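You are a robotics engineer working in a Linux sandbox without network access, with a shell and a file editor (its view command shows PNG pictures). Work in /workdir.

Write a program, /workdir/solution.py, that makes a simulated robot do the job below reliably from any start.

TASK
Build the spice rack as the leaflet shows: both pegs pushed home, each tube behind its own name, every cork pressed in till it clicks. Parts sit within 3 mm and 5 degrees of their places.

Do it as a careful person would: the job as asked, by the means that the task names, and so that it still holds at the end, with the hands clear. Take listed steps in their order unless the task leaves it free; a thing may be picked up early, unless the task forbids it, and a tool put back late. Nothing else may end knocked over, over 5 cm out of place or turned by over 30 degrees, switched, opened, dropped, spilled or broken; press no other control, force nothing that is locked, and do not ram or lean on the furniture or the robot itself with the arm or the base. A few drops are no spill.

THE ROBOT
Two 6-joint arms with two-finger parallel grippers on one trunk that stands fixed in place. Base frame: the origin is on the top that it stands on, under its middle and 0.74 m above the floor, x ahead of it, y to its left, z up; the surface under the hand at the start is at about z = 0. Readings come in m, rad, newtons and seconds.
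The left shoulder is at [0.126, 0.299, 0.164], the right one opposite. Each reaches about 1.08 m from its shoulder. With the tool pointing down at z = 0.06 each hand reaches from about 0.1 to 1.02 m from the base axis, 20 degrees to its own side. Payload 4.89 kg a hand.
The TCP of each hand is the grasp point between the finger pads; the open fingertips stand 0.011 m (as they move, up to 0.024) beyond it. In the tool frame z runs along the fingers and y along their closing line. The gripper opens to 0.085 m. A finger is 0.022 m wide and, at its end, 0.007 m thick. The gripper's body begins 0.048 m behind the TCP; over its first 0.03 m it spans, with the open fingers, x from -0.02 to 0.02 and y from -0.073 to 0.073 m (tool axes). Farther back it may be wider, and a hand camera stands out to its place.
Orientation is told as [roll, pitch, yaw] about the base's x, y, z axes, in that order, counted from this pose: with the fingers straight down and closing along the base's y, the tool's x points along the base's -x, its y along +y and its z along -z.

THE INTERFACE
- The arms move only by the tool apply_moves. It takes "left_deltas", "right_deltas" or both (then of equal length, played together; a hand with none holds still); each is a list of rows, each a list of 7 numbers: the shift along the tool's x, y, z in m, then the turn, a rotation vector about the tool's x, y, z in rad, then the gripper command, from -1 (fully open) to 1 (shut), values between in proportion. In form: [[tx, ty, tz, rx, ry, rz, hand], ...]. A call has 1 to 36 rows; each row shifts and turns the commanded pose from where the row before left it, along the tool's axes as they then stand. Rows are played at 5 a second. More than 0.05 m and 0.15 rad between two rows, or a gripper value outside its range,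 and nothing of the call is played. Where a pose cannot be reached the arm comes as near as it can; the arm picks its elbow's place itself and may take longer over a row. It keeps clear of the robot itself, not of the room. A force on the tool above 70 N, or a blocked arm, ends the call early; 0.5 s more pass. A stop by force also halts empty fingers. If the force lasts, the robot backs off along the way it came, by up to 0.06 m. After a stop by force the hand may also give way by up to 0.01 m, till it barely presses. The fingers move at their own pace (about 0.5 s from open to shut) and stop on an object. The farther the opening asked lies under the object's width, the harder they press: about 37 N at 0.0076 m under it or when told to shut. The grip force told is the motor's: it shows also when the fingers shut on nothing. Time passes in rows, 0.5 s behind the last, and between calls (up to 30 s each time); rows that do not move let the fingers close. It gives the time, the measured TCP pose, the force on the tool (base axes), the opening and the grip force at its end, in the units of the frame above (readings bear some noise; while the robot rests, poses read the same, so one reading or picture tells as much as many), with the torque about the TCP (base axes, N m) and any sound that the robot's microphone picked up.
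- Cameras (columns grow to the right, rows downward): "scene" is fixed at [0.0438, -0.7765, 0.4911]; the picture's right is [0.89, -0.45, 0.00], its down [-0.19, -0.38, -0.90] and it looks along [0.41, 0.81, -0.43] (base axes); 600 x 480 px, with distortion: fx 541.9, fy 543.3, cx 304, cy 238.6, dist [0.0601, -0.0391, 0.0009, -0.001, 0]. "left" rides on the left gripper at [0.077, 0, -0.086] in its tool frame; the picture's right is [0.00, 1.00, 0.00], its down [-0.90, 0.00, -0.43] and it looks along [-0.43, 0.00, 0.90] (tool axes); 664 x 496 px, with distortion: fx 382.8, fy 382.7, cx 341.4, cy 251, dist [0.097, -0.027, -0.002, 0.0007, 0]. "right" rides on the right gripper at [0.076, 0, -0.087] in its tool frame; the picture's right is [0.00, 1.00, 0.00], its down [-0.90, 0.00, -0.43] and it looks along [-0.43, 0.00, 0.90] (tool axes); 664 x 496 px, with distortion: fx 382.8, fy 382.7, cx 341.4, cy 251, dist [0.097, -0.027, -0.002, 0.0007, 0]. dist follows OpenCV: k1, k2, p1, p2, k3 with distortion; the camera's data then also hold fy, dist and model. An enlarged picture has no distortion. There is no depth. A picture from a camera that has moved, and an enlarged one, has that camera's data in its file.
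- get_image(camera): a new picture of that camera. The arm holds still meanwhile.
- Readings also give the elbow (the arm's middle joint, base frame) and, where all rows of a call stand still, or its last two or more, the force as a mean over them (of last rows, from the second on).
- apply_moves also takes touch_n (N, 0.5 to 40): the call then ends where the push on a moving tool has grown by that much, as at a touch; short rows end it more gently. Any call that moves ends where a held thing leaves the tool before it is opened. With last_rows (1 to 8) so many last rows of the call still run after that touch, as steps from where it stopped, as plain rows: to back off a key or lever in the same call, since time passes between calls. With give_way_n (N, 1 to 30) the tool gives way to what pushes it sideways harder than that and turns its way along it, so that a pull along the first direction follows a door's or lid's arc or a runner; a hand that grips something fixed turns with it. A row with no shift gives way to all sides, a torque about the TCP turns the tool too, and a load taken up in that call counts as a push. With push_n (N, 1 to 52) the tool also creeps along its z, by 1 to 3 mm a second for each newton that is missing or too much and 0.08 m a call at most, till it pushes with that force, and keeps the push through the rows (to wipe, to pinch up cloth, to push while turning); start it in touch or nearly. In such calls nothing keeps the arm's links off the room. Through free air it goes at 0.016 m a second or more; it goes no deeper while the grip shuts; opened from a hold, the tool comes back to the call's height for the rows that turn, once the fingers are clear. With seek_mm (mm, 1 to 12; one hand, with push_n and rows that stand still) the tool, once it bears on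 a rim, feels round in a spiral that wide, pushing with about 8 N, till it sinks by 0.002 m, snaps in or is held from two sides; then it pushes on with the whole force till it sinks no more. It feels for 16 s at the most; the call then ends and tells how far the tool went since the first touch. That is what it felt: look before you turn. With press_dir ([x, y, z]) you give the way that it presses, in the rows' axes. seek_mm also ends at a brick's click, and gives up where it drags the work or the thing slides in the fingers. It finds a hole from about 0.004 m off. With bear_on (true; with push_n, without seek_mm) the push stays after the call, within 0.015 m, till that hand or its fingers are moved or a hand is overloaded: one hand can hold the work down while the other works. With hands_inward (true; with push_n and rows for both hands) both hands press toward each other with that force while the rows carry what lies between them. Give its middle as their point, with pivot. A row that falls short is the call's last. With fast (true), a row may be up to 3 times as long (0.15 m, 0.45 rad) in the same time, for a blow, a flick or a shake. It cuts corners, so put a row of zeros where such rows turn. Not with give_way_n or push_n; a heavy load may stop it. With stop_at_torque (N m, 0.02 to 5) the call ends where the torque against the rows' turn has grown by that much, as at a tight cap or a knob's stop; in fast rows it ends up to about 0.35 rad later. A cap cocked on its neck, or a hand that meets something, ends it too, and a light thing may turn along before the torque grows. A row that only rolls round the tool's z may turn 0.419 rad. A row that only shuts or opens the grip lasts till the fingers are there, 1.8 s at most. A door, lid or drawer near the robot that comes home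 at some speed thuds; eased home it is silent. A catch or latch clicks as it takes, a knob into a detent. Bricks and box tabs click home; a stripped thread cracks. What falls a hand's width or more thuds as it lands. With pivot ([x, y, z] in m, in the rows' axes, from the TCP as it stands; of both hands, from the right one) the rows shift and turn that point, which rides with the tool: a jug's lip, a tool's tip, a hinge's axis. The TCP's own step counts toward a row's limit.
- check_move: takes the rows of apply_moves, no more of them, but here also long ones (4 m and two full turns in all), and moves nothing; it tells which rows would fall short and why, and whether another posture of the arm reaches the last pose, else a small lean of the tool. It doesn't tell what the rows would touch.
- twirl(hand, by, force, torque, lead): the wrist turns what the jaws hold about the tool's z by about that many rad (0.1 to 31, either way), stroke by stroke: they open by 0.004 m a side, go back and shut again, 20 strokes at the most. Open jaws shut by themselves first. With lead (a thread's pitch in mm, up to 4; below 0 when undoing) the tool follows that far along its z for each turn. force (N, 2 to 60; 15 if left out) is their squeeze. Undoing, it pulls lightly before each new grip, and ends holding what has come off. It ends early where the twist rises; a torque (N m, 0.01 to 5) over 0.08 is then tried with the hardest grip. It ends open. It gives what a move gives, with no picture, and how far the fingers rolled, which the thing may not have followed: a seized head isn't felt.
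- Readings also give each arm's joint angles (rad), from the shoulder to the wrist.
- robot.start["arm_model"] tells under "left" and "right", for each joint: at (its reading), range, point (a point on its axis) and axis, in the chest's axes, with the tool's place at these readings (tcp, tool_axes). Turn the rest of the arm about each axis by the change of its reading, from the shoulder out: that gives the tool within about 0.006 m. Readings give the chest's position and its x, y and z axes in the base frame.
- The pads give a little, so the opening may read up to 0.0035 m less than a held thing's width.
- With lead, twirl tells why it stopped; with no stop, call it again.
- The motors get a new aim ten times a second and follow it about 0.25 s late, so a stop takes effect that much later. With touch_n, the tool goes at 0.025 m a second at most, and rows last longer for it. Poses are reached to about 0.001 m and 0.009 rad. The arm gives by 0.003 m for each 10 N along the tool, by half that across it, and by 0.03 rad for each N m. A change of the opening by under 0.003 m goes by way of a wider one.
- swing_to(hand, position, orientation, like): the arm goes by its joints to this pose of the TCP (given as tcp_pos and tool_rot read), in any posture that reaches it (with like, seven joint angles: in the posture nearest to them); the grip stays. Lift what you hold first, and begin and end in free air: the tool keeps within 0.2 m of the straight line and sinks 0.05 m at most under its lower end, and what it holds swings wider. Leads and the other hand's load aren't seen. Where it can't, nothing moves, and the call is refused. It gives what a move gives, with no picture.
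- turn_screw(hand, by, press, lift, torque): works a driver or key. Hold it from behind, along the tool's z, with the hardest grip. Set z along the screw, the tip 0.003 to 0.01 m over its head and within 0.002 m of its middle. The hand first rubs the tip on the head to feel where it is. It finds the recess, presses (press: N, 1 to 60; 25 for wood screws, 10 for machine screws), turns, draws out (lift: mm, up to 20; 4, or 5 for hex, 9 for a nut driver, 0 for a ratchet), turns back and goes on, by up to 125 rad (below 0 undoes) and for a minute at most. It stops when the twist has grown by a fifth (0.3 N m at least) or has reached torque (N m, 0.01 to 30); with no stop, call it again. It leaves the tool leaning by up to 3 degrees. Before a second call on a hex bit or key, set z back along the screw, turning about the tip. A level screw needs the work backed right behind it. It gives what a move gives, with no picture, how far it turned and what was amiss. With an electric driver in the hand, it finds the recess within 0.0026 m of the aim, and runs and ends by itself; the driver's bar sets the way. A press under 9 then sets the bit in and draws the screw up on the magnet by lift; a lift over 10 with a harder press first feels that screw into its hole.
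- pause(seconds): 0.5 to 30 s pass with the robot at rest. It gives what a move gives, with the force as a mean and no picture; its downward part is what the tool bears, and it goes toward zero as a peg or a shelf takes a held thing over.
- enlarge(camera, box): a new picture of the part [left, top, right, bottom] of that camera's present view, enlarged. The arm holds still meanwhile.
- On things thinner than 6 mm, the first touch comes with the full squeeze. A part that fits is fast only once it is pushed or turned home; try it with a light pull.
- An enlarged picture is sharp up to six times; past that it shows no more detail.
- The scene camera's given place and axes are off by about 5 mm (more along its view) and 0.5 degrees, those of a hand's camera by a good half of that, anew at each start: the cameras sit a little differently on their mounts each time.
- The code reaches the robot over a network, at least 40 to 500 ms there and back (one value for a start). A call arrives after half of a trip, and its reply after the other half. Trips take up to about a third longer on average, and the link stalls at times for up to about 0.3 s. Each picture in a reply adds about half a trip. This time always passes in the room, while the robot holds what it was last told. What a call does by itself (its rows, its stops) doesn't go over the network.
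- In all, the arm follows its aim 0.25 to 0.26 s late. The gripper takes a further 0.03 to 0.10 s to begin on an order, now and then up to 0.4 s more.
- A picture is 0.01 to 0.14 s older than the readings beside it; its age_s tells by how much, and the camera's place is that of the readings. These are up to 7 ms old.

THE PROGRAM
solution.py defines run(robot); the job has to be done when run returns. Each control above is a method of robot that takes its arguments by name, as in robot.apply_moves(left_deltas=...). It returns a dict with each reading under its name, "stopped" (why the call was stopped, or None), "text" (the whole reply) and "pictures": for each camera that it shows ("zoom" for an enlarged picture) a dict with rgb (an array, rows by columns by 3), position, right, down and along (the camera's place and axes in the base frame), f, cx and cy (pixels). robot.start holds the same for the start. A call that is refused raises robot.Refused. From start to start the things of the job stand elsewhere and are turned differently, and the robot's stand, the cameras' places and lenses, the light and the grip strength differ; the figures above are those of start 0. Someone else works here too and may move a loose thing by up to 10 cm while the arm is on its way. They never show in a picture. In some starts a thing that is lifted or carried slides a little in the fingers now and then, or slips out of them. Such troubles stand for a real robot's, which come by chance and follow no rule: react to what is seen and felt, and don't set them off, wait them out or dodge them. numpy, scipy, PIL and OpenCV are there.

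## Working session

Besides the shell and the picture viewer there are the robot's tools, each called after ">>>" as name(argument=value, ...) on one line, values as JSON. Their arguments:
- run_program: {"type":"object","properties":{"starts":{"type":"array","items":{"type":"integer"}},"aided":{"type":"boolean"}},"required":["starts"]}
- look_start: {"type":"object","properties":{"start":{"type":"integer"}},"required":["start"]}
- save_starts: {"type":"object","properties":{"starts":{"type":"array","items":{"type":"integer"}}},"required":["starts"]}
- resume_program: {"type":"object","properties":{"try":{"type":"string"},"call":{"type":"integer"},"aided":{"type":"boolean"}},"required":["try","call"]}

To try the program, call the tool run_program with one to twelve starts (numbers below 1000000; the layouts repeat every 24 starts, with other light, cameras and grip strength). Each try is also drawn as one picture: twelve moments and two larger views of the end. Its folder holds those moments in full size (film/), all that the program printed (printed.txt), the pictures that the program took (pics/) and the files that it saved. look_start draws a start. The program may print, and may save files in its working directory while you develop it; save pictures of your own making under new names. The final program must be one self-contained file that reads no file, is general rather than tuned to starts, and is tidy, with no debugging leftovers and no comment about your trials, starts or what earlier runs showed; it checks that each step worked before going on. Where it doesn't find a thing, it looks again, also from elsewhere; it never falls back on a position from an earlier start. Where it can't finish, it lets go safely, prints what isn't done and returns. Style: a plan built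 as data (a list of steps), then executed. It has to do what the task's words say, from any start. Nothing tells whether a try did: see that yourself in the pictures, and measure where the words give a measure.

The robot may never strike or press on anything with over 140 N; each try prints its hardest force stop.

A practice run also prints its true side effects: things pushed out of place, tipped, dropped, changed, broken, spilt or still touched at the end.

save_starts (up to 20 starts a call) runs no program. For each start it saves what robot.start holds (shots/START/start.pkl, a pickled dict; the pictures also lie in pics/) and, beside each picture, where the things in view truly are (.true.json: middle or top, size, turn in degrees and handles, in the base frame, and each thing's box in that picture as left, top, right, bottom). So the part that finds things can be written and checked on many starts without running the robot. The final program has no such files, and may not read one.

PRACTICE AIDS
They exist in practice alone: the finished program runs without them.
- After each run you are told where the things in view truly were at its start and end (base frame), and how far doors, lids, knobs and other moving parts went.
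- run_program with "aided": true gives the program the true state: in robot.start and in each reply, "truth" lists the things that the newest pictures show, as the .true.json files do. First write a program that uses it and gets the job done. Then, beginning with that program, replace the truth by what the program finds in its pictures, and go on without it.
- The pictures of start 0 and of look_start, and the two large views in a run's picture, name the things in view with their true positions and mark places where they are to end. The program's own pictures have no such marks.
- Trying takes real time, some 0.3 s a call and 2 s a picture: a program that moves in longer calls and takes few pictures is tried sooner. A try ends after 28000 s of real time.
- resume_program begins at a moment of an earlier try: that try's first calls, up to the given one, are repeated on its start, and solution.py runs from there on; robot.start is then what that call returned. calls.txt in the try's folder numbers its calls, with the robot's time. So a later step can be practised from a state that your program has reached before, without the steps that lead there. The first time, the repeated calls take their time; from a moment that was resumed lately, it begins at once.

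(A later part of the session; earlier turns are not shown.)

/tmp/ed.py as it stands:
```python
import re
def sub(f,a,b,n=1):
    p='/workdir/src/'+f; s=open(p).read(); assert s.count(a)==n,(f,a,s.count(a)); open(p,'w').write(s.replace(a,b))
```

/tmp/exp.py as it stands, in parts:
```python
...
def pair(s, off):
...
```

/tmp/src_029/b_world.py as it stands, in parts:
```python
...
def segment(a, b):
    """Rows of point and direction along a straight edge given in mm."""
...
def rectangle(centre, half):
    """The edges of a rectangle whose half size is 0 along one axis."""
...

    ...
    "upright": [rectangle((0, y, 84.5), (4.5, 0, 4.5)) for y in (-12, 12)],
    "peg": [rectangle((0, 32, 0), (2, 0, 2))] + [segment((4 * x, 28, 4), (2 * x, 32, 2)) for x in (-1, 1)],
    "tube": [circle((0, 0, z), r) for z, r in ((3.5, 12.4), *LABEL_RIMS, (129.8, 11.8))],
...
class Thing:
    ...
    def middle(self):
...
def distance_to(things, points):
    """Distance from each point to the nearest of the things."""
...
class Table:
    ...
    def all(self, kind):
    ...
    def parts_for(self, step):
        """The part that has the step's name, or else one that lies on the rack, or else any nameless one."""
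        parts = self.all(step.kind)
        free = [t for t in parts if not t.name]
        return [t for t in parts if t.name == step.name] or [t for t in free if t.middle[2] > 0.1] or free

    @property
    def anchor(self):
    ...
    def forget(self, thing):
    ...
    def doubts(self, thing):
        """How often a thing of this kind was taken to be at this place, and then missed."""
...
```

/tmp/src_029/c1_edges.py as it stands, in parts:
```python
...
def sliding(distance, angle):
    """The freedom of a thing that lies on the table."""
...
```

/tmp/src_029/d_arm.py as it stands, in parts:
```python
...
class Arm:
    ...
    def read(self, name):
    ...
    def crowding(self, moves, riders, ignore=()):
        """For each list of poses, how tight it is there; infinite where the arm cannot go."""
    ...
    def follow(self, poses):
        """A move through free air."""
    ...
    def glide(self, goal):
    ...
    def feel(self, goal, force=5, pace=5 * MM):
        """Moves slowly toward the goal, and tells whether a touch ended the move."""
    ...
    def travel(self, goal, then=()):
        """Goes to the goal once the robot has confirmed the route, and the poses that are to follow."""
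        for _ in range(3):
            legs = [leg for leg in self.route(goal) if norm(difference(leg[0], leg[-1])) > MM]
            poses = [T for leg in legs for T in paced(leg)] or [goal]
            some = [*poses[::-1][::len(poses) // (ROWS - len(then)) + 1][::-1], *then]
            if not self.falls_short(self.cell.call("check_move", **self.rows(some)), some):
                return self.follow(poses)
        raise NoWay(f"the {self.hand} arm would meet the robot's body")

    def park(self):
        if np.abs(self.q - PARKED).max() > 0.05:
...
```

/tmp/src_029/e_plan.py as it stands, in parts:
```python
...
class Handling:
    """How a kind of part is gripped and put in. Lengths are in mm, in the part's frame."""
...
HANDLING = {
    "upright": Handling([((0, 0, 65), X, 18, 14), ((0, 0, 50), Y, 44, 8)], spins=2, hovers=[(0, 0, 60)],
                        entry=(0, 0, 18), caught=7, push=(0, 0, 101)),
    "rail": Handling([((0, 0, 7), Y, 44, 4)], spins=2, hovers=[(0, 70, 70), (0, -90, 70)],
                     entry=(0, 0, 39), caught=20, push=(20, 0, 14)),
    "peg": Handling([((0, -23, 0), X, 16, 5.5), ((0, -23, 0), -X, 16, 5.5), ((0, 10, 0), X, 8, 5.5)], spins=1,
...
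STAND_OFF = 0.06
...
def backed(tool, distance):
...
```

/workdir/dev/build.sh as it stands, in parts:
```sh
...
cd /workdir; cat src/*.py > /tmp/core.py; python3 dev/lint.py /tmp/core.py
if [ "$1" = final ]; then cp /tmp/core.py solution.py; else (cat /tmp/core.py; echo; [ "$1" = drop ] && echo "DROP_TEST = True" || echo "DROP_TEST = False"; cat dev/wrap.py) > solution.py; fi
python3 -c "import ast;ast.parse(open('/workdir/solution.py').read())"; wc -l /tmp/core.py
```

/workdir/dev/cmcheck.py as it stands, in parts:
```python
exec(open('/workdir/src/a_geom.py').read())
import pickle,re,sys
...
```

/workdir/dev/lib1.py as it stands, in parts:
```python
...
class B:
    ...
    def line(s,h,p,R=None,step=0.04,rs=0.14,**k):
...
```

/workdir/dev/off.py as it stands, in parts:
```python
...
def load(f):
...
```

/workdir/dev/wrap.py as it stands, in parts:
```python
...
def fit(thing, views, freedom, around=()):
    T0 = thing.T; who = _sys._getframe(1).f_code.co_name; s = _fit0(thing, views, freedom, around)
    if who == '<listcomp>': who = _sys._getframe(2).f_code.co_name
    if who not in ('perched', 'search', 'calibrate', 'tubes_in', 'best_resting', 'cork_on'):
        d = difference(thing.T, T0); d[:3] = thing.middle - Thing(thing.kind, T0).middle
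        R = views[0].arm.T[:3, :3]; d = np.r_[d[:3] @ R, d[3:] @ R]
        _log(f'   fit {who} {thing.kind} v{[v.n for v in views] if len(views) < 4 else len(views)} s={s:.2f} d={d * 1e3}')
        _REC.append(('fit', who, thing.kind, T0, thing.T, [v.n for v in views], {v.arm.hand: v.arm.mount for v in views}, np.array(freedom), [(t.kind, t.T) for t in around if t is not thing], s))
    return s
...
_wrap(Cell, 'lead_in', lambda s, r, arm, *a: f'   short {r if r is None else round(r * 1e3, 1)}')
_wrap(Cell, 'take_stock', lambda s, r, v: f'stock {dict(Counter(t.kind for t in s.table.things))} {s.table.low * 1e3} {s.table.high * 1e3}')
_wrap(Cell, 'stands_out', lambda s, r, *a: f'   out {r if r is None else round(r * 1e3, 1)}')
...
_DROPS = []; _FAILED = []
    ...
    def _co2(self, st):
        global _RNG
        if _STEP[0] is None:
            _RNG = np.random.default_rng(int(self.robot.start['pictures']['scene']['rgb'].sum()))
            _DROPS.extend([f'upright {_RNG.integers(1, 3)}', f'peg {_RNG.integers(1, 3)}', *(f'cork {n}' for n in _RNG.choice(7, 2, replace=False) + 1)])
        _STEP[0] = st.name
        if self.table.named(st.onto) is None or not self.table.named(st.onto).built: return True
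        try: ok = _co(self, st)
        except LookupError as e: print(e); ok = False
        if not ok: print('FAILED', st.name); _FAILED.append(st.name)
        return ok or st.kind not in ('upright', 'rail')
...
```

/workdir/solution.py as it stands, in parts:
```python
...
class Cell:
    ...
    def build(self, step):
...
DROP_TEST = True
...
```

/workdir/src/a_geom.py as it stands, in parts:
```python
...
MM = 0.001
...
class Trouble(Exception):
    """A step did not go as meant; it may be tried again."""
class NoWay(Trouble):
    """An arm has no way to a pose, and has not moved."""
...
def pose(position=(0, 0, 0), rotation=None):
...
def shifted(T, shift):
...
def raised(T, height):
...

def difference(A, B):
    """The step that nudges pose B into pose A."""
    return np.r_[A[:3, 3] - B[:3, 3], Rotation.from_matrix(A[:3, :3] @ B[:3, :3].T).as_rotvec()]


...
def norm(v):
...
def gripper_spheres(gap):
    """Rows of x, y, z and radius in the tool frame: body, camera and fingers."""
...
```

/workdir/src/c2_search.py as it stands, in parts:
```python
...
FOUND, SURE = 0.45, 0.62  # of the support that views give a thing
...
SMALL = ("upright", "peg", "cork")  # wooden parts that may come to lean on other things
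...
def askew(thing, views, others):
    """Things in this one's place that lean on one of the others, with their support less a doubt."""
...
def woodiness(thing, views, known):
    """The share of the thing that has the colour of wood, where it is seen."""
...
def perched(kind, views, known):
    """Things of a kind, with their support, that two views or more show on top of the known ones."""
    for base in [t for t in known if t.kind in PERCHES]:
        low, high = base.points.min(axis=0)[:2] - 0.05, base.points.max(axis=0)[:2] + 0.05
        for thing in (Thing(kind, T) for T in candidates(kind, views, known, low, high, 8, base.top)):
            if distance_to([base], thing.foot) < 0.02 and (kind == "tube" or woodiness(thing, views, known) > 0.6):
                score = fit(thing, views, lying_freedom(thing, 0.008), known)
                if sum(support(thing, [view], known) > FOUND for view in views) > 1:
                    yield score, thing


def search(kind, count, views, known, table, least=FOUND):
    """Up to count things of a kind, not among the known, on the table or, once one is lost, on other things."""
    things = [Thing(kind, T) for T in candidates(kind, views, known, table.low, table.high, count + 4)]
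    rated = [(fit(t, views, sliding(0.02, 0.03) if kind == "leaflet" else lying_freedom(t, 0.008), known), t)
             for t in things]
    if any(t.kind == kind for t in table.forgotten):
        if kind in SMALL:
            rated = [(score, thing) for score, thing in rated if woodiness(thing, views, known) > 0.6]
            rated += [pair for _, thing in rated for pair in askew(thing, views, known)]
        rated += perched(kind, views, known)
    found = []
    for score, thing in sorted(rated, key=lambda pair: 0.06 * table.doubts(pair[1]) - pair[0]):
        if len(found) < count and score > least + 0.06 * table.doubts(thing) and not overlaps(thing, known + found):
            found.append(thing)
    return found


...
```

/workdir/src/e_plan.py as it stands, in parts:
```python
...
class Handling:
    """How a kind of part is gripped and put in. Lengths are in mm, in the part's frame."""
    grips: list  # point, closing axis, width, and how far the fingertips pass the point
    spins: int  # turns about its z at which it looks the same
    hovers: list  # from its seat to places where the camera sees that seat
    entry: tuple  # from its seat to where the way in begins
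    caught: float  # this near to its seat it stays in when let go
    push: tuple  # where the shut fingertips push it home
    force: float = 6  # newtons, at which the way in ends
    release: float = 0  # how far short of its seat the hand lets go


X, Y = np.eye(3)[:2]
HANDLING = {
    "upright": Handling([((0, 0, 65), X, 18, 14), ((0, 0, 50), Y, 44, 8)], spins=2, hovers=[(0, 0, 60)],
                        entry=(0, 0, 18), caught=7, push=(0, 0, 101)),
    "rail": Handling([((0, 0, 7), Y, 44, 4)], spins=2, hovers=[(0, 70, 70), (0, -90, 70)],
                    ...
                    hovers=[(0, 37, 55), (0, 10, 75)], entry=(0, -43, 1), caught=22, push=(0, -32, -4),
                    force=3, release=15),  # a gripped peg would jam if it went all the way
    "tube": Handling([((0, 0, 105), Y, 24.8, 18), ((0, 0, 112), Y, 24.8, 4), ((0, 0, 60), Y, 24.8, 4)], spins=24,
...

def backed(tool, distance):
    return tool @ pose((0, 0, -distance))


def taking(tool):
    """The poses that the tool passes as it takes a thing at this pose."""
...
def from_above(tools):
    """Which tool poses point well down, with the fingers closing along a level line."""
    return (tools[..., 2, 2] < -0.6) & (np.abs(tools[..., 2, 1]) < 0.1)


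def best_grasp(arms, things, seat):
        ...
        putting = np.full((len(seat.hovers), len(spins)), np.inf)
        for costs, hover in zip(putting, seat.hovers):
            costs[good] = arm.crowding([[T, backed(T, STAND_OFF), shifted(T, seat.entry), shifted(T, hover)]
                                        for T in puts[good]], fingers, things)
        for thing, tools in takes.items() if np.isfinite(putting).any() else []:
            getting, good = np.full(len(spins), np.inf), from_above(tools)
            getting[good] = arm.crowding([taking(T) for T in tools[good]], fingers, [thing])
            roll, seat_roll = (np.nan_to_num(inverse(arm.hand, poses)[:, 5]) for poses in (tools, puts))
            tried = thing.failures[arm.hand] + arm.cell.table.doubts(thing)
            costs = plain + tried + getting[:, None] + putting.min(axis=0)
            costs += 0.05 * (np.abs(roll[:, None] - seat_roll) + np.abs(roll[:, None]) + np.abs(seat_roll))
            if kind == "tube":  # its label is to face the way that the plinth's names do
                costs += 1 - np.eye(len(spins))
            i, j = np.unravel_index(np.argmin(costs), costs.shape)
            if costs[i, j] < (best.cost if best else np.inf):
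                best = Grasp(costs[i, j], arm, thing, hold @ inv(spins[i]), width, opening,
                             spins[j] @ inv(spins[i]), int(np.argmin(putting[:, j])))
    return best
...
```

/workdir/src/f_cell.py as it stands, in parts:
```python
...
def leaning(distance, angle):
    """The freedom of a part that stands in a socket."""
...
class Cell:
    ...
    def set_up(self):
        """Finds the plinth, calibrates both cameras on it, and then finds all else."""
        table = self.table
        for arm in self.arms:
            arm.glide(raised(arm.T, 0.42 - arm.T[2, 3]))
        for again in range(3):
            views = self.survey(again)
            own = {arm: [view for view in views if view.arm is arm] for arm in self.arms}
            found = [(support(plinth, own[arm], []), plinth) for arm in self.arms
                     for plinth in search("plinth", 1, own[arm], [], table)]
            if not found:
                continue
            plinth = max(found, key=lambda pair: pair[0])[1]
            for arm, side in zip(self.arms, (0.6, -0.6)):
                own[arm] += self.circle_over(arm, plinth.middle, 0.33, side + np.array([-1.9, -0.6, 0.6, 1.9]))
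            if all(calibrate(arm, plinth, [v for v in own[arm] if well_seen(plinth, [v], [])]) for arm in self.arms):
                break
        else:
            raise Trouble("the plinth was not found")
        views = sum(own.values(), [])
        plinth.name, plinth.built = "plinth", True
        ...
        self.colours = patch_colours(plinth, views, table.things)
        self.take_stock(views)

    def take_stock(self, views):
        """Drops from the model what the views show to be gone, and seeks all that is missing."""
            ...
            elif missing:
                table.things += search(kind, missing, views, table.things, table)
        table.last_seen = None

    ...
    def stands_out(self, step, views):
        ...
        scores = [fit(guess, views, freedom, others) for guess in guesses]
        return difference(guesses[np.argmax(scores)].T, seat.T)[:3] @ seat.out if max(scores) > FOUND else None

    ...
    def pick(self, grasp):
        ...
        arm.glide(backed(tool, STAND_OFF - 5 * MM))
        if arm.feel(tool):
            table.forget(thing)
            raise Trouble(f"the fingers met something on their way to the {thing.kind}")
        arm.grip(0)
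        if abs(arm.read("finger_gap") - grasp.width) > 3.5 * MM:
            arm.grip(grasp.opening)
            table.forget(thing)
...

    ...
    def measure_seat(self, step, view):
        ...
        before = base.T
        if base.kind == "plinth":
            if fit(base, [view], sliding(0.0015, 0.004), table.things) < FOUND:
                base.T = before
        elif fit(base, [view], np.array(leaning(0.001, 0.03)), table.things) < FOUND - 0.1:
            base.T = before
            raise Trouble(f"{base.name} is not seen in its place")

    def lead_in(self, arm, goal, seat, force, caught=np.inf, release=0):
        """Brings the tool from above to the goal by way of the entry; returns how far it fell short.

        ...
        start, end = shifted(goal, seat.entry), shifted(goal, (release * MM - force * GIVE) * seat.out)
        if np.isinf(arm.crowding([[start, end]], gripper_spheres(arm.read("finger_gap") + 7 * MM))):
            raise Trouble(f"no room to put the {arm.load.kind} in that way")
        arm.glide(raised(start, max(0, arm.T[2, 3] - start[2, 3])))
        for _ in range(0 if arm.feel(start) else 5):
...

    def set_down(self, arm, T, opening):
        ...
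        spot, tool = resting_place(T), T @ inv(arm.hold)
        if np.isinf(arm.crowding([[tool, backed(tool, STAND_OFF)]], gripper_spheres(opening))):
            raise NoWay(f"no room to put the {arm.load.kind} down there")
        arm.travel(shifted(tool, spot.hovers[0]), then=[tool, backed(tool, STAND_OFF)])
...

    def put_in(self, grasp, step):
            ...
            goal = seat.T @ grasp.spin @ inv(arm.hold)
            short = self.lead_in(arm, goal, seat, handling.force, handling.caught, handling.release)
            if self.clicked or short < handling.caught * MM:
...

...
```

```bash
cd /workdir; cat > /tmp/e2.py <<'E'
exec(open('/tmp/ed.py').read())
sub('c2_search.py','''            rated = [(score, thing) for score, thing in rated if woodiness(thing, views, known) > 0.6]
            rated += [pair for _, thing in rated for pair in askew(thing, views, known)]
''','''            rated = sorted((pair for pair in rated if woodiness(pair[1], views, known) > 0.6), key=lambda p: -p[0])
            rated += [pair for _, thing in rated[:count + 3] for pair in askew(thing, views, known)]
''')
sub('c2_search.py','''with their support, that two views''','''with their support less a doubt, that two views''')
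sub('c2_search.py','''                    yield score, thing''','''                    yield score - 0.08, thing''')
sub('b_world.py','''        """The part that has the step's name, or else one that lies on the rack, or else any nameless one."""
        parts = self.all(step.kind)
        free = [t for t in parts if not t.name]
        return [t for t in parts if t.name == step.name] or [t for t in free if t.middle[2] > 0.1] or free
''','''        """The part that has the step's name, or else one that lies on the rack, or else any nameless one."""
        parts, rack = self.all(step.kind), [t for t in self.things if t.built]
        free = [t for t in parts if not t.name]
        in_the_way = [t for t in free if distance_to(rack, t.points).min() < 3 * MM]
        return [t for t in parts if t.name == step.name] or in_the_way or free
''')
sub('b_world.py','''    "peg": [rectangle((0, 32, 0), (2, 0, 2))] + [segment((4 * x, 28, 4), (2 * x, 32, 2)) for x in (-1, 1)],''',
'''    "peg": [segment((-2, 32, 2), (2, 32, 2))] + [segment((4 * x, 28, 4), (2 * x, 32, 2)) for x in (-1, 1)],''')
sub('d_arm.py','''                return self.follow(poses)
''','''                return self.follow(poses)
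            if self.refused[-1] is some[0]:
                self.feel(backed(self.T, 0.025))
''')
sub('e_plan.py','''def backed(tool, distance):
    return tool @ pose((0, 0, -distance))


''','')
sub('a_geom.py','''def difference(A, B):''','''def backed(tool, distance):
    return tool @ pose((0, 0, -distance))


def difference(A, B):''')
sub('e_plan.py','''    release: float = 0  # how far short of its seat the hand lets go
''','''    release: float = 0  # how far short of its seat the hand lets go
    seen: float = FOUND  # the support at which it counts as seen in its seat
''')
sub('e_plan.py','''force=3, release=15),  # a gripped peg would jam if it went all the way''','''force=3, release=15, seen=0.3),  # a gripped peg would jam if it went all the way''')
sub('e_plan.py','''    "upright": Handling([((0, 0, 65), X, 18, 14), ((0, 0, 50), Y, 44, 8)], spins=2, hovers=[(0, 0, 60)],
                        entry=(0, 0, 18), caught=7, push=(0, 0, 101)),''','''    "upright": Handling([((0, 0, 65), X, 18, 14), ((0, 0, 50), Y, 44, 8), ((0, 0, 30), Y, 44, 4)], spins=2,
                        hovers=[(0, 0, 60)], entry=(0, 0, 18), caught=7, push=(0, 0, 101)),''')
sub('e_plan.py','''fingers closing along a level line."""
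    return (tools[..., 2, 2] < -0.6) & (np.abs(tools[..., 2, 1]) < 0.1)''','''fingers closing along a nearly level line."""
    return (tools[..., 2, 2] < -0.6) & (np.abs(tools[..., 2, 1]) < 0.23)''')
sub('e_plan.py','''            tried = thing.failures[arm.hand] + arm.cell.table.doubts(thing)
''','''            tried = thing.failures[arm.hand] + arm.cell.table.doubts(thing) * arm.cell.dice.uniform(1, 3)
''')
sub('f_cell.py','''    def take_stock(self, views):''','''    def take_stock(self, views, leniency=0):''')
sub('f_cell.py','''search(kind, missing, views, table.things, table)
''','''search(kind, missing, views, table.things, table, FOUND - leniency * (kind in SMALL))
''')
sub('f_cell.py','''            self.take_stock(views)
            if len''','''            self.take_stock(views, leniency=0.04 * again)
            if len''')
sub('f_cell.py','''        return difference(guesses[np.argmax(scores)].T, seat.T)[:3] @ seat.out if max(scores) > FOUND else None''',
'''        seen = max(scores) > HANDLING[step.kind].seen
        return difference(guesses[np.argmax(scores)].T, seat.T)[:3] @ seat.out if seen else None''')
sub('f_cell.py','''        if arm.feel(tool):
            table.forget(thing)
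            raise Trouble(f"the fingers met something on their way to the {thing.kind}")
''','''        if arm.feel(tool):
            if norm(difference(arm.T, tool)[:3]) > 3 * MM:
                table.forget(thing)
                raise Trouble(f"the fingers met something on their way to the {thing.kind}")
            arm.glide(backed(arm.T, 2 * MM))
''')
sub('f_cell.py','''        if base.kind == "plinth":
            if fit(base, [view], sliding(0.0015, 0.004), table.things) < FOUND:
                base.T = before
        elif fit(base, [view], np.array(leaning(0.001, 0.03)), table.things) < FOUND - 0.1:
            base.T = before
            raise Trouble(f"{base.name} is not seen in its place")
''','''        freedom = sliding(0.0015, 0.004) if base.kind == "plinth" else np.array(leaning(0.001, 0.03))
        if fit(base, [view], freedom, table.things) < FOUND - 0.1:
            base.T = before
            if base.kind == "tube":  # plinth and uprights are where the rail shows them to be
                raise Trouble(f"{base.name} is not seen in its place")
''')
sub('f_cell.py','''        if np.isinf(arm.crowding([[start, end]], gripper_spheres(arm.read("finger_gap") + 7 * MM))):
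            raise Trouble(f"no room to put the {arm.load.kind} in that way")
''','')
sub('f_cell.py','''            short = self.lead_in(arm, goal, seat, handling.force''','''            way_in = [shifted(goal, seat.entry), shifted(goal, handling.release * MM * seat.out)]
            if np.isinf(arm.crowding([way_in], gripper_spheres(arm.read("finger_gap") + 7 * MM))):
                raise Trouble(f"no room to put the {thing.kind} in that way")
            short = self.lead_in(arm, goal, seat, handling.force''')
sub('f_cell.py','''        if np.isinf(arm.crowding([[tool, backed(tool, STAND_OFF)]], gripper_spheres(opening))):
            raise NoWay(f"no room to put''','''        if np.isinf(arm.crowding([[raised(tool, 5 * MM), backed(tool, STAND_OFF)]], gripper_spheres(opening))):
            raise NoWay(f"no room to put''')
E
python3 /tmp/e2.py; sed -i 's/        R = views\[0\].arm.T\[:3, :3\]; d/        R = views[0].arm.T[:3, :3] if views else np.eye(3); d/; s/if who not in (.perched./if who not in ("askew", '"'"'perched'"'"'/' dev/wrap.py; grep -n "who not in" dev/wrap.py; sed -i "s/_wrap(Cell, 'take_stock', lambda s, r, v:/_wrap(Cell, 'take_stock', lambda s, r, *v:/" dev/wrap.py; dev/build.sh; cat dev/t_plan.py dev/t_drop.py | head -120; (python3 /tmp/s2.py > /tmp/s2.out 2>&1 &); python3 dev/t_plan.py 0 1 3 4 5 6 7 8 9 12 13 14 2>&1 | tail -40
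```

```text
22:    if who not in ("askew", 'perched', 'search', 'calibrate', 'tubes_in', 'best_resting', 'cork_on'):
long lines []
1768 /tmp/core.py
exec(open('/workdir/dev/off.py').read())
for f in ('d_arm','e_plan'): exec(compile(open(f'/workdir/src/{f}.py').read(),f,'exec'))
N=['red pepper','oregano','turmeric','cajun','garlic','cayenne','curry']
class C:
    def __init__(s):
        s.table=Table(); s.arms=[Arm(s,h) for h in HANDS]; s.dice=np.random.default_rng(0); s.reply={}
        for a in s.arms: s.set(a,forward(a.hand,PARKED)[0][0]); s.reply[a.hand+'_finger_gap']=.085
    def set(s,a,T): s.reply[a.hand+'_tcp_pos']=T[:3,3]; s.reply[a.hand+'_tool_rot']=Rotation.from_matrix((T@inv(DOWN))[:3,:3]).as_euler('xyz')
    def go(s,a,T):
        try: n=len(a.route(T))
        except Trouble: n=0
        s.set(a,T); return {0:'!',3:'',4:'v'}[n]
def sim(s):
    F=pickle.load(open(f'/tmp/found{s}.pkl','rb')); c=C(); tb=c.table; tb.things=[Thing(*t) for t in F['things']]; tb.low,tb.high=F['low'],F['high']
    tb.things[0].name='plinth'; out=[]; t0=time.time()
    for t in tb.all('tube'): t.name='tube %d'%(1+N.index(min(tr(s,'tube'),key=lambda u:norm(t.T[:2,3]-u['centre'][:2]))['name'][:-5]))
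    def do(st,g,seat):
        a=g.arm; r=''
        if np.abs(a.other.q-PARKED).max()>.05: r+=c.go(a.other,forward(a.other.hand,PARKED)[0][0])
        take=g.thing.T@inv(g.hold); put=seat.T@g.spin@inv(g.hold); c.reply[a.hand+'_finger_gap']=g.opening
        r+=c.go(a,backed(take,.06)).replace('!','?'); a.load,a.hold=g.thing,g.hold; c.set(a,raised(take,.03)); r+=c.go(a,shifted(put,seat.hovers[g.hover])); a.load=None; c.set(a,backed(put,.06))
        g.thing.T=seat.T
        lean=round(np.degrees(np.arccos(min(1,-g.hold[2,2]))))
        out.append(f"{st.name[0]}{a.hand[0].upper()}{g.cost:.1f}{'/%d'%lean if lean else ''}{'n' if g.opening-g.width<.01 else ''}{'s' if st.kind=='tube' and g.spin[0,0]<.99 else ''}{r}")
    for st in PLAN:
        seat=seat_of(st,tb); L=[t for t in tb.all(st.kind) if not t.built and t.name in ('',st.name)]
        g,rp=best_way(c.arms,tb,L,seat)
        if rp: out.append('(stage'); do(st,g,rp); out.append(f'{rp.T[:3,3]})'); g,rp=best_way(c.arms,tb,L,seat)
        if not g: out.append(f'{st.name}:NONE'); L[0].T=seat.T; L[0].built=True; L[0].name=st.name; continue
        do(st,g,seat); g.thing.built=True; g.thing.name=st.name
        try:
            a,T=best_push(c.arms,g.thing,seat,.021 if st.kind=='peg' else .01); l=np.degrees(np.arccos(min(1,-T[2,2])))
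            if l>1: out[-1]+=f'P{a.hand[0]}{l:.0f}'
        except Trouble: out[-1]+='NOPUSH'
    print(s,'%.0fs'%(time.time()-t0),*out,flush=True)
for s in sys.argv[1:]: sim(int(s))
"""planner on randomly dropped parts: t_drop.py KIND N SEED [near]"""
import sys; args=sys.argv[1:]; sys.argv=sys.argv[:1]
exec(open('/workdir/dev/t_plan.py').read().split('def sim')[0])
import glob,re
kind,n,seed=args[0],int(args[1]),int(args[2]); near=len(args)>3
rng=np.random.default_rng(seed); S=[int(re.findall(r'\d+',f)[0]) for f in sorted(glob.glob('/tmp/found*.pkl'))]
res=Counter()
for k in range(n):
    s=S[rng.integers(len(S))]
    F=pickle.load(open(f'/tmp/found{s}.pkl','rb')); c=C(); tb=c.table; tb.things=[Thing(*t) for t in F['things']]; tb.low,tb.high=F['low'],F['high']
    tb.things[0].name='plinth'; steps=[st for st in PLAN if st.kind==kind]; stop=steps[rng.integers(len(steps))]
    for st in PLAN:
        L=[t for t in tb.all(st.kind) if not t.built]
        if st is stop: break
        L[0].T=seat_of(st,tb).T; L[0].built=True; L[0].name=st.name
    th=L[0]; seat=seat_of(st,tb); p0=th.middle; ri=rng.integers(len(RESTS[kind]))
    while True:
        u=rng.uniform(); p=(p0*u+seat.T[:3,3]*(1-u))[:2]+rng.normal(0,.07,2)
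        th.T=flat(*p,0,rng.uniform(0,6.28))@RESTS[kind][ri][0]
        d=distance_to([t for t in tb.things if t is not th],th.points).min()
        if d>0 and (d<.012 or not near) and (p>tb.low+.02).all() and (p<tb.high-.03).all() and sphere_gaps(th.points,0,np.vstack([TRUNK,*FEET.values()])).min()>0: break
    t0=time.time(); out=''; T0=th.T; r='loop'
    for hop in range(3):
        g,rp=best_way(c.arms,tb,[th],seat)
        if g is None:
            try: a,T,w=best_drag(c.arms,tb,th); out+=' drag'; th.T=shifted(th.T,w); continue
            except Trouble: r='none'; break
        out+=f' {g.arm.hand[0]}{g.cost:.1f}/{np.degrees(np.arccos(np.clip(-g.hold[2,2],-1,1))):.0f}w{g.width*1e3:.0f}'
        if rp is None: r='drag' if 'drag' in out else 'ok'; break
        th.T=rp.T@g.spin
    res[r]+=1
    if r!='ok' or '-v' in args or time.time()-t0>40: print(s,st.name,ri,(T0[:2,3]*1e3).round(),f'd{d*1e3:.0f}','%.0fs'%(time.time()-t0),out,r,flush=True)
print(res)
0 12s uR0.1 uR0.3 rR0.4 pR0.6 pR0.6 tL0.8 tL0.3 tL0.3 tL0.3 tL0.3 tL0.3 tL0.2 cL0.2 cL0.3 cL0.3 cL0.3 cL0.5 cL1.5/8 cL1.7
1 13s uR0.1 uR0.3 rR0.2 pR0.6 pR0.6 tL0.8 tL0.2 tL0.2 tL0.2 tL0.2 tL0.2 tL0.2 cL0.3 cL0.3 cL0.2 cL0.2 cL0.2 cL0.3 cL3.4/30
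3 10s uL0.1 uL0.2 rL0.4 pR1.1 pR0.8 tL0.8 tL0.3 tL0.3 tL0.3 tL0.3 tL0.4 tL0.3 cL0.2 cL0.3 cL0.3 cL0.2 cL0.3 cL0.3 cL0.7
4 13s uR0.1 uL0.9 rL0.3 pL0.7 pL0.7 tL0.2 tL0.2 tL0.2 tL0.2 tL0.3 tL0.2 tL0.2 cL0.2 cL0.3 cL0.2 cL0.3 cL0.2 cL1.0/8 cL2.9/8
5 11s uL0.1 uR0.6 rR0.4 pR0.7 pR0.8 tL0.8 tL0.2 tL0.4 tL0.3 tL0.4 tL0.3 tL0.2 cL0.2 cL0.3 cL0.3 cL0.3 cL0.3 cR0.7 cR0.5
6 13s uR0.1 uR0.1 rR0.3 pR0.7 pR0.9 tR0.6 tL0.7 tL0.3 tL0.2 tL0.2 tL0.2 tL0.2 cL0.2 cL0.2 cL0.5 cR0.7 cR0.2 cR0.2 cL2.1/8v
7 11s uL0.1 uL0.2 rL0.3 pR1.2 pR0.9 tL0.8 tL0.3 tL0.3 tL0.3 tL0.3 tL0.3 tL0.3 cL0.3 cL0.3 cL0.3 cL0.3 cL0.4 cL0.7 cL1.0
8 11s uL0.1 uL0.2 rL0.3 pR1.1 pR0.7 tL0.8 tL0.2 tL0.3 tL0.2 tL0.3 tL0.2 tL0.2 cL0.2 cL0.3 cL0.3 cL0.3 cL0.3 cL0.4 cL0.6
9 16s uL0.2v uL1.3/8 rL0.3 pL0.8 pL0.9 tL0.4 tL0.3 tL0.4 tL0.3 tL0.3 tL0.4 tL0.2 cL0.2 cL0.2 cL0.2 cL0.2 cL0.3 cL0.3 cL0.4
12 12s uL0.0 uL0.1 rR0.8 pR0.6 pR0.8 tR0.2 tL0.7 tL0.2 tL0.2 tL0.2 tL0.2 tL0.2 cL0.2 cL0.3 cL0.4 cR0.7 cR0.4 cR0.5 cR1.7/15
13 14s uR0.1 uR1.6/15Pr15 rR0.4 pR0.5 pR1.3/8 tL0.7v tL0.2 tL0.1 tL0.2 tL0.7/8 tL0.8/8 tL1.4/15vPl8 cL0.2 cL0.2 cL0.2 cL0.2 cR0.8 cR0.4 cR1.5/8Pr8
14 11s uL0.0 uL0.2 rL0.3 pR1.1 pR0.9 tL0.9 tL0.3 tL0.5 tL0.3 tL0.3 tL0.3 tL0.2 cL0.2 cL0.3 cL0.3 cL0.3 cL0.3 cL0.3 cR0.8
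```

```bash
cd /workdir; cat /tmp/s2.out; (python3 dev/t_survey.py 0 3 5 9 13 17 22 34 > /tmp/ts.out 2>&1 &) ; python3 dev/t_plan.py 15 16 17 18 19 20 21 22 26 34 35 2>&1 | tail -40; sleep 60; cat /tmp/ts.out | cut -c1-250
```

```text
15 19s uL0.0 uL0.2 rL0.3 pR1.1 pR1.6/8 tL0.8 tL0.3 tL0.3 tL0.3 tL0.3 tL0.3 tL0.2 cL0.3 cL0.3 cL0.3 cL0.3 cL0.3 cL0.3 cL1.3/8
16 17s uR0.1 uL1.5vv rL0.3 pR1.2 pR0.8 tL0.8 tL0.3 tL0.3 tL0.3 tL0.3 tL0.3 tL0.2 cL0.3 cL0.3 cL0.2 cL0.3 cL0.2 cL0.2 cR0.7
17 19s uR0.1 uL1.0vv rL0.3 pR1.1 pR0.6 tR0.4 tL0.7 tL0.3 tL0.2 tL0.2 tL0.2 tL0.2 cL0.2 cL0.2 cL0.3 cL0.3 cL0.3 cL0.7 cR1.9/15
18 26s uL0.1 uR0.7 rR0.3 pR0.8 pL1.3 tL0.4 tL0.3 tL0.3 tL0.3 tL0.9/8 tR0.9v tR0.7 cR0.2 cR0.2 cR0.2 cR0.3 cR1.4/8 cL1.4/8 cL3.0/15
19 13s uL0.1 uL0.1 rL0.3 pL0.7 pR1.1 tL0.8 tL0.2 tL0.3 tL0.3 tL0.3 tL0.3 tL0.2 cL0.2 cL0.3 cL0.2 cL0.3 cL0.4 cL0.4 cR0.7
20 25s uL0.2 uR1.3/8 rR0.3 pR0.5 pR0.6 tR0.5 tL0.8 tL0.3 tL0.9/8 tL1.1/8 tR0.9vv tR0.6 cR0.2 cR0.2 cR0.2 cR0.2 cR0.3 cR1.4/15 cR4.2/30
21 16s uR0.1 (stage uR3.3/135 [ 0.24 -0.11  0.02]) uL4.6/45v rL0.3 pR1.1 pR1.3/8 tL0.8 tL0.2 tL0.3 tL0.3 tL0.3 tL0.3 tL0.2 cL0.2 cL0.3 cL0.3 cL0.3 cL0.4 cL1.2 cL1.9/15
22 12s uR0.1 uR0.2 rR0.3 pR0.8 pR0.9 tL0.8 tL0.2 tL0.3 tL0.3 tL0.3 tL0.3 tL0.2 cL0.2 cL0.3 cL0.3 cL0.3 cL0.3 cL0.3 cL0.4
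26 12s uR0.1 uR0.3 rR0.3 pR0.7 pR0.8 tR0.2 tR0.7/8 tR0.7/8 tL0.7 tL0.2 tL0.2 tL0.2 cL0.2 cL0.2 cL0.2 cR0.7 cR0.2 cR0.3 cL2.0/15
34 12s uL0.1 uL0.2 rL0.3 pL0.7 pL0.7 tL0.3 tL0.2 tL0.3 tL0.3 tL0.3 tL0.3 tL0.2 cL0.2 cL0.2 cL0.2 cL0.2 cR0.7 cR0.3 cL2.3/8
35 12s uL0.0 uR1.9/8 rR0.3 pR0.6 pR0.9 tR0.3 tL0.7 tL0.2 tL0.2 tL0.2 tL0.2 tL0.2 cL0.2 cL0.3 cL0.3 cL0.3 cR0.7 cR1.1/8 cL1.5v
0 61s [True, True] dm0.0 names True plinth:1/0.5 rail:1/0.7 upright:2/0.9 peg:2/0.3 cork:7/1.1 tube:7/1.4 [1, 1, 1, 1, 1, 1, 1] min up 0.75 min diff 0.46
3 65s [True, True] dm0.0 names True plinth:1/1.4 rail:1/1.6 upright:2/1.3 peg:2/1.4 cork:7/1.2 tube:7/2.2 [1, 1, 1, 1, 1, 1, 1] min up 0.76 min diff 0.65
5 41s [True, True] dm0.0 names True plinth:1/0.9 rail:1/1.1 upright:2/1.5 peg:2/1.1 cork:7/0.5 tube:7/2.0 [1, 1, 1, 1, 1, 1, 1] min up 0.71 min diff 0.57
9 39s [True, True] dm0.3 names True plinth:1/0.8 rail:1/1.8 upright:2/1.7 peg:2/1.7 cork:7/1.4 tube:7/1.9 [1, 1, 1, 1, 1, 1, 1] min up 0.75 min diff 0.68
```

```bash
cd /workdir; cat /tmp/s2.out; cat /tmp/ts.out | cut -c1-250 | tail -4; mv src /tmp/src_new; cp -r /tmp/src_029 src; python3 dev/t_plan.py 21; rm -rf src; mv /tmp/src_new src; python3 dev/sum.py 0*start141 0*start21 -f | cut -c1-300
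```

```text
029_start181 [20, 21, 22] [ 355.59 -178.55   50.5 ] z row [0. 0. 1.] foot 0.0 0.78 wood 1.0 18s
029_start181 [20, 21, 22] [345.39  37.2   16.06] z row [-0.98  0.05  0.18] foot -2.4 0.59 wood 0.99 18s
029_start181 [24, 25, 26] [344.35  38.13  16.5 ] z row [-0.98  0.07  0.16] foot -1.6 0.69 wood 1.0 21s
029_start181 [24, 25, 26] [398.42 125.72  23.  ] z row [-1.  0.  0.] foot 14.0 0.49 wood 0.89 21s
029_start181 [28, 29, 30] [344.06  36.58   9.  ] z row [-1.  0.  0.] foot 0.0 0.66 wood 1.0 24s
029_start181 [28, 29, 30] [399.89 -67.35  23.  ] z row [-1.  0.  0.] foot 14.0 0.51 wood 0.91 24s
029_start181 [32, 33, 34] [345.35  38.15  17.04] z row [-0.99  0.05  0.15] foot -0.3 0.67 wood 1.0 24s
029_start181 [35, 36, 37] [344.71  38.36  16.77] z row [-0.99  0.06  0.16] foot -0.9 0.69 wood 1.0 33s
029_start174 [33, 34, 35] [402.56 122.53  23.  ] z row [-1.  0.  0.] foot 14.0 0.49 wood 0.95 16s
029_start174 [33, 34, 35] [408.72 -34.08  23.  ] z row [-1.  0.  0.] foot 14.0 0.47 wood 0.81 16s
029_start174 [37, 38, 39] [328.54 217.67  23.22] z row [-0.96 -0.01 -0.28] foot 1.2 0.75 wood 1.0 21s
029_start174 [37, 38, 39] [ 410.48 -110.97   23.  ] z row [-1.  0.  0.] foot 14.0 0.51 wood 0.99 21s
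029_start174 [53, 54, 55] [327.65 218.55  21.71] z row [-0.96 -0.03 -0.28] foot -0.2 0.72 wood 1.0 33s
029_start174 [56, 57, 58] [327.57 218.77  22.29] z row [-0.96 -0.01 -0.27] foot 0.8 0.7 wood 1.0 48s
029_start188 [24, 25, 26] [448.82 189.98   9.  ] z row [-1.  0.  0.] foot -0.0 0.75 wood 1.0 24s
029_start188 [24, 25, 26] [377.28 100.26  23.  ] z row [-1.  0.  0.] foot 14.0 0.5 wood 0.92 24s
029_start188 [44, 45, 46] [448.9  189.75   9.  ] z row [-1.  0.  0.] foot 0.0 0.73 wood 1.0 23s
029_start188 [44, 45, 46] [374.44 358.18  50.  ] z row [0. 1. 0.] foot 28.0 0.57 wood 0.99 23s
3 65s [True, True] dm0.0 names True plinth:1/1.4 rail:1/1.6 upright:2/1.3 peg:2/1.4 cork:7/1.2 tube:7/2.2 [1, 1, 1, 1, 1, 1, 1] min up 0.76 min diff 0.65
5 41s [True, True] dm0.0 names True plinth:1/0.9 rail:1/1.1 upright:2/1.5 peg:2/1.1 cork:7/0.5 tube:7/2.0 [1, 1, 1, 1, 1, 1, 1] min up 0.71 min diff 0.57
9 39s [True, True] dm0.3 names True plinth:1/0.8 rail:1/1.8 upright:2/1.7 peg:2/1.7 cork:7/1.4 tube:7/1.9 [1, 1, 1, 1, 1, 1, 1] min up 0.75 min diff 0.68
13 35s [True, True] dm0.1 names True plinth:1/1.3 rail:1/0.9 upright:2/1.2 peg:2/0.8 cork:7/1.2 tube:7/1.9 [1, 1, 1, 1, 1, 1, 1] min up 0.75 min diff 0.58
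21 13s uR0.1 (stage uR3.3/135 [ 0.24 -0.11  0.02]) uL4.6/45v rL0.3 pR1.1 pR1.3/8 tL0.8 tL0.2 tL0.3 tL0.3 tL0.3 tL0.3 tL0.2 cL0.2 cL0.3 cL0.2 cL0.3 cL0.4 cL1.1 cL1.9/15
# 024_start141 upright 1@56 R s0.1 o1.0 | upright 2@78 R/135 s0.4 L/45 s1.0 o0.2 | rail@120 L s-0.1 o0.4 | peg 1@140 R s36.5 !stopped 37 mm short of its seat s13.8 o12.7 PT o0.3 | peg 2@180 R/8 s14.9 o13.5 PT o-0.3 | tube 1@207 L s0.1 o1.8 | tube 2@229 L s-0.0 o1.7 | tube 3@249 L HOLDv43[-1.0, 0.1, 
```

```bash
cd /workdir; cat > /tmp/e3.py <<'E'
exec(open('/tmp/ed.py').read())
sub('c2_search.py','''    if any(t.kind == kind for t in table.forgotten):
        if kind in SMALL:''','''    if least < FOUND or any(t.kind == kind for t in table.forgotten):
        if kind in SMALL:''')
p='/workdir/dev/wrap.py'; s=open(p).read()
s=s.replace("        _STEP[0] = st.name\n","""            if DROP_TEST == 'early': _DROPS[:] = ['upright 1', 'upright 2', 'peg 1', 'peg 2']
        if DROP_TEST == 'early' and st.kind in ('tube', 'cork'): return True
        _STEP[0] = st.name
""")
open(p,'w').write(s)
p='/workdir/dev/build.sh'; s=open(p).read()
s=s.replace('''[ "$1" = drop ] && echo "DROP_TEST = True" || echo "DROP_TEST = False"''','''echo "DROP_TEST = '$1'"''')
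open(p,'w').write(s)
E
python3 /tmp/e3.py; dev/build.sh early; grep -n "DROP_TEST" solution.py; cat /tmp/ts.out | cut -c1-200 | tail -3
```

```text
long lines []
1768 /tmp/core.py
1770:DROP_TEST = 'early'
1842:if DROP_TEST:
1859:            if DROP_TEST == 'early': _DROPS[:] = ['upright 1', 'upright 2', 'peg 1', 'peg 2']
1860:        if DROP_TEST == 'early' and st.kind in ('tube', 'cork'): return True
9 39s [True, True] dm0.3 names True plinth:1/0.8 rail:1/1.8 upright:2/1.7 peg:2/1.7 cork:7/1.4 tube:7/1.9 [1, 1, 1, 1, 1, 1, 1] min up 0.75 min diff 0.68
13 35s [True, True] dm0.1 names True plinth:1/1.3 rail:1/0.9 upright:2/1.2 peg:2/0.8 cork:7/1.2 tube:7/1.9 [1, 1, 1, 1, 1, 1, 1] min up 0.75 min diff 0.58
17 35s [True, True] dm0.0 names True plinth:1/1.6 rail:1/1.7 upright:2/0.6 peg:2/1.6 cork:7/1.2 tube:7/2.1 [1, 1, 1, 1, 1, 1, 1] min up 0.78 min diff 0.74
```

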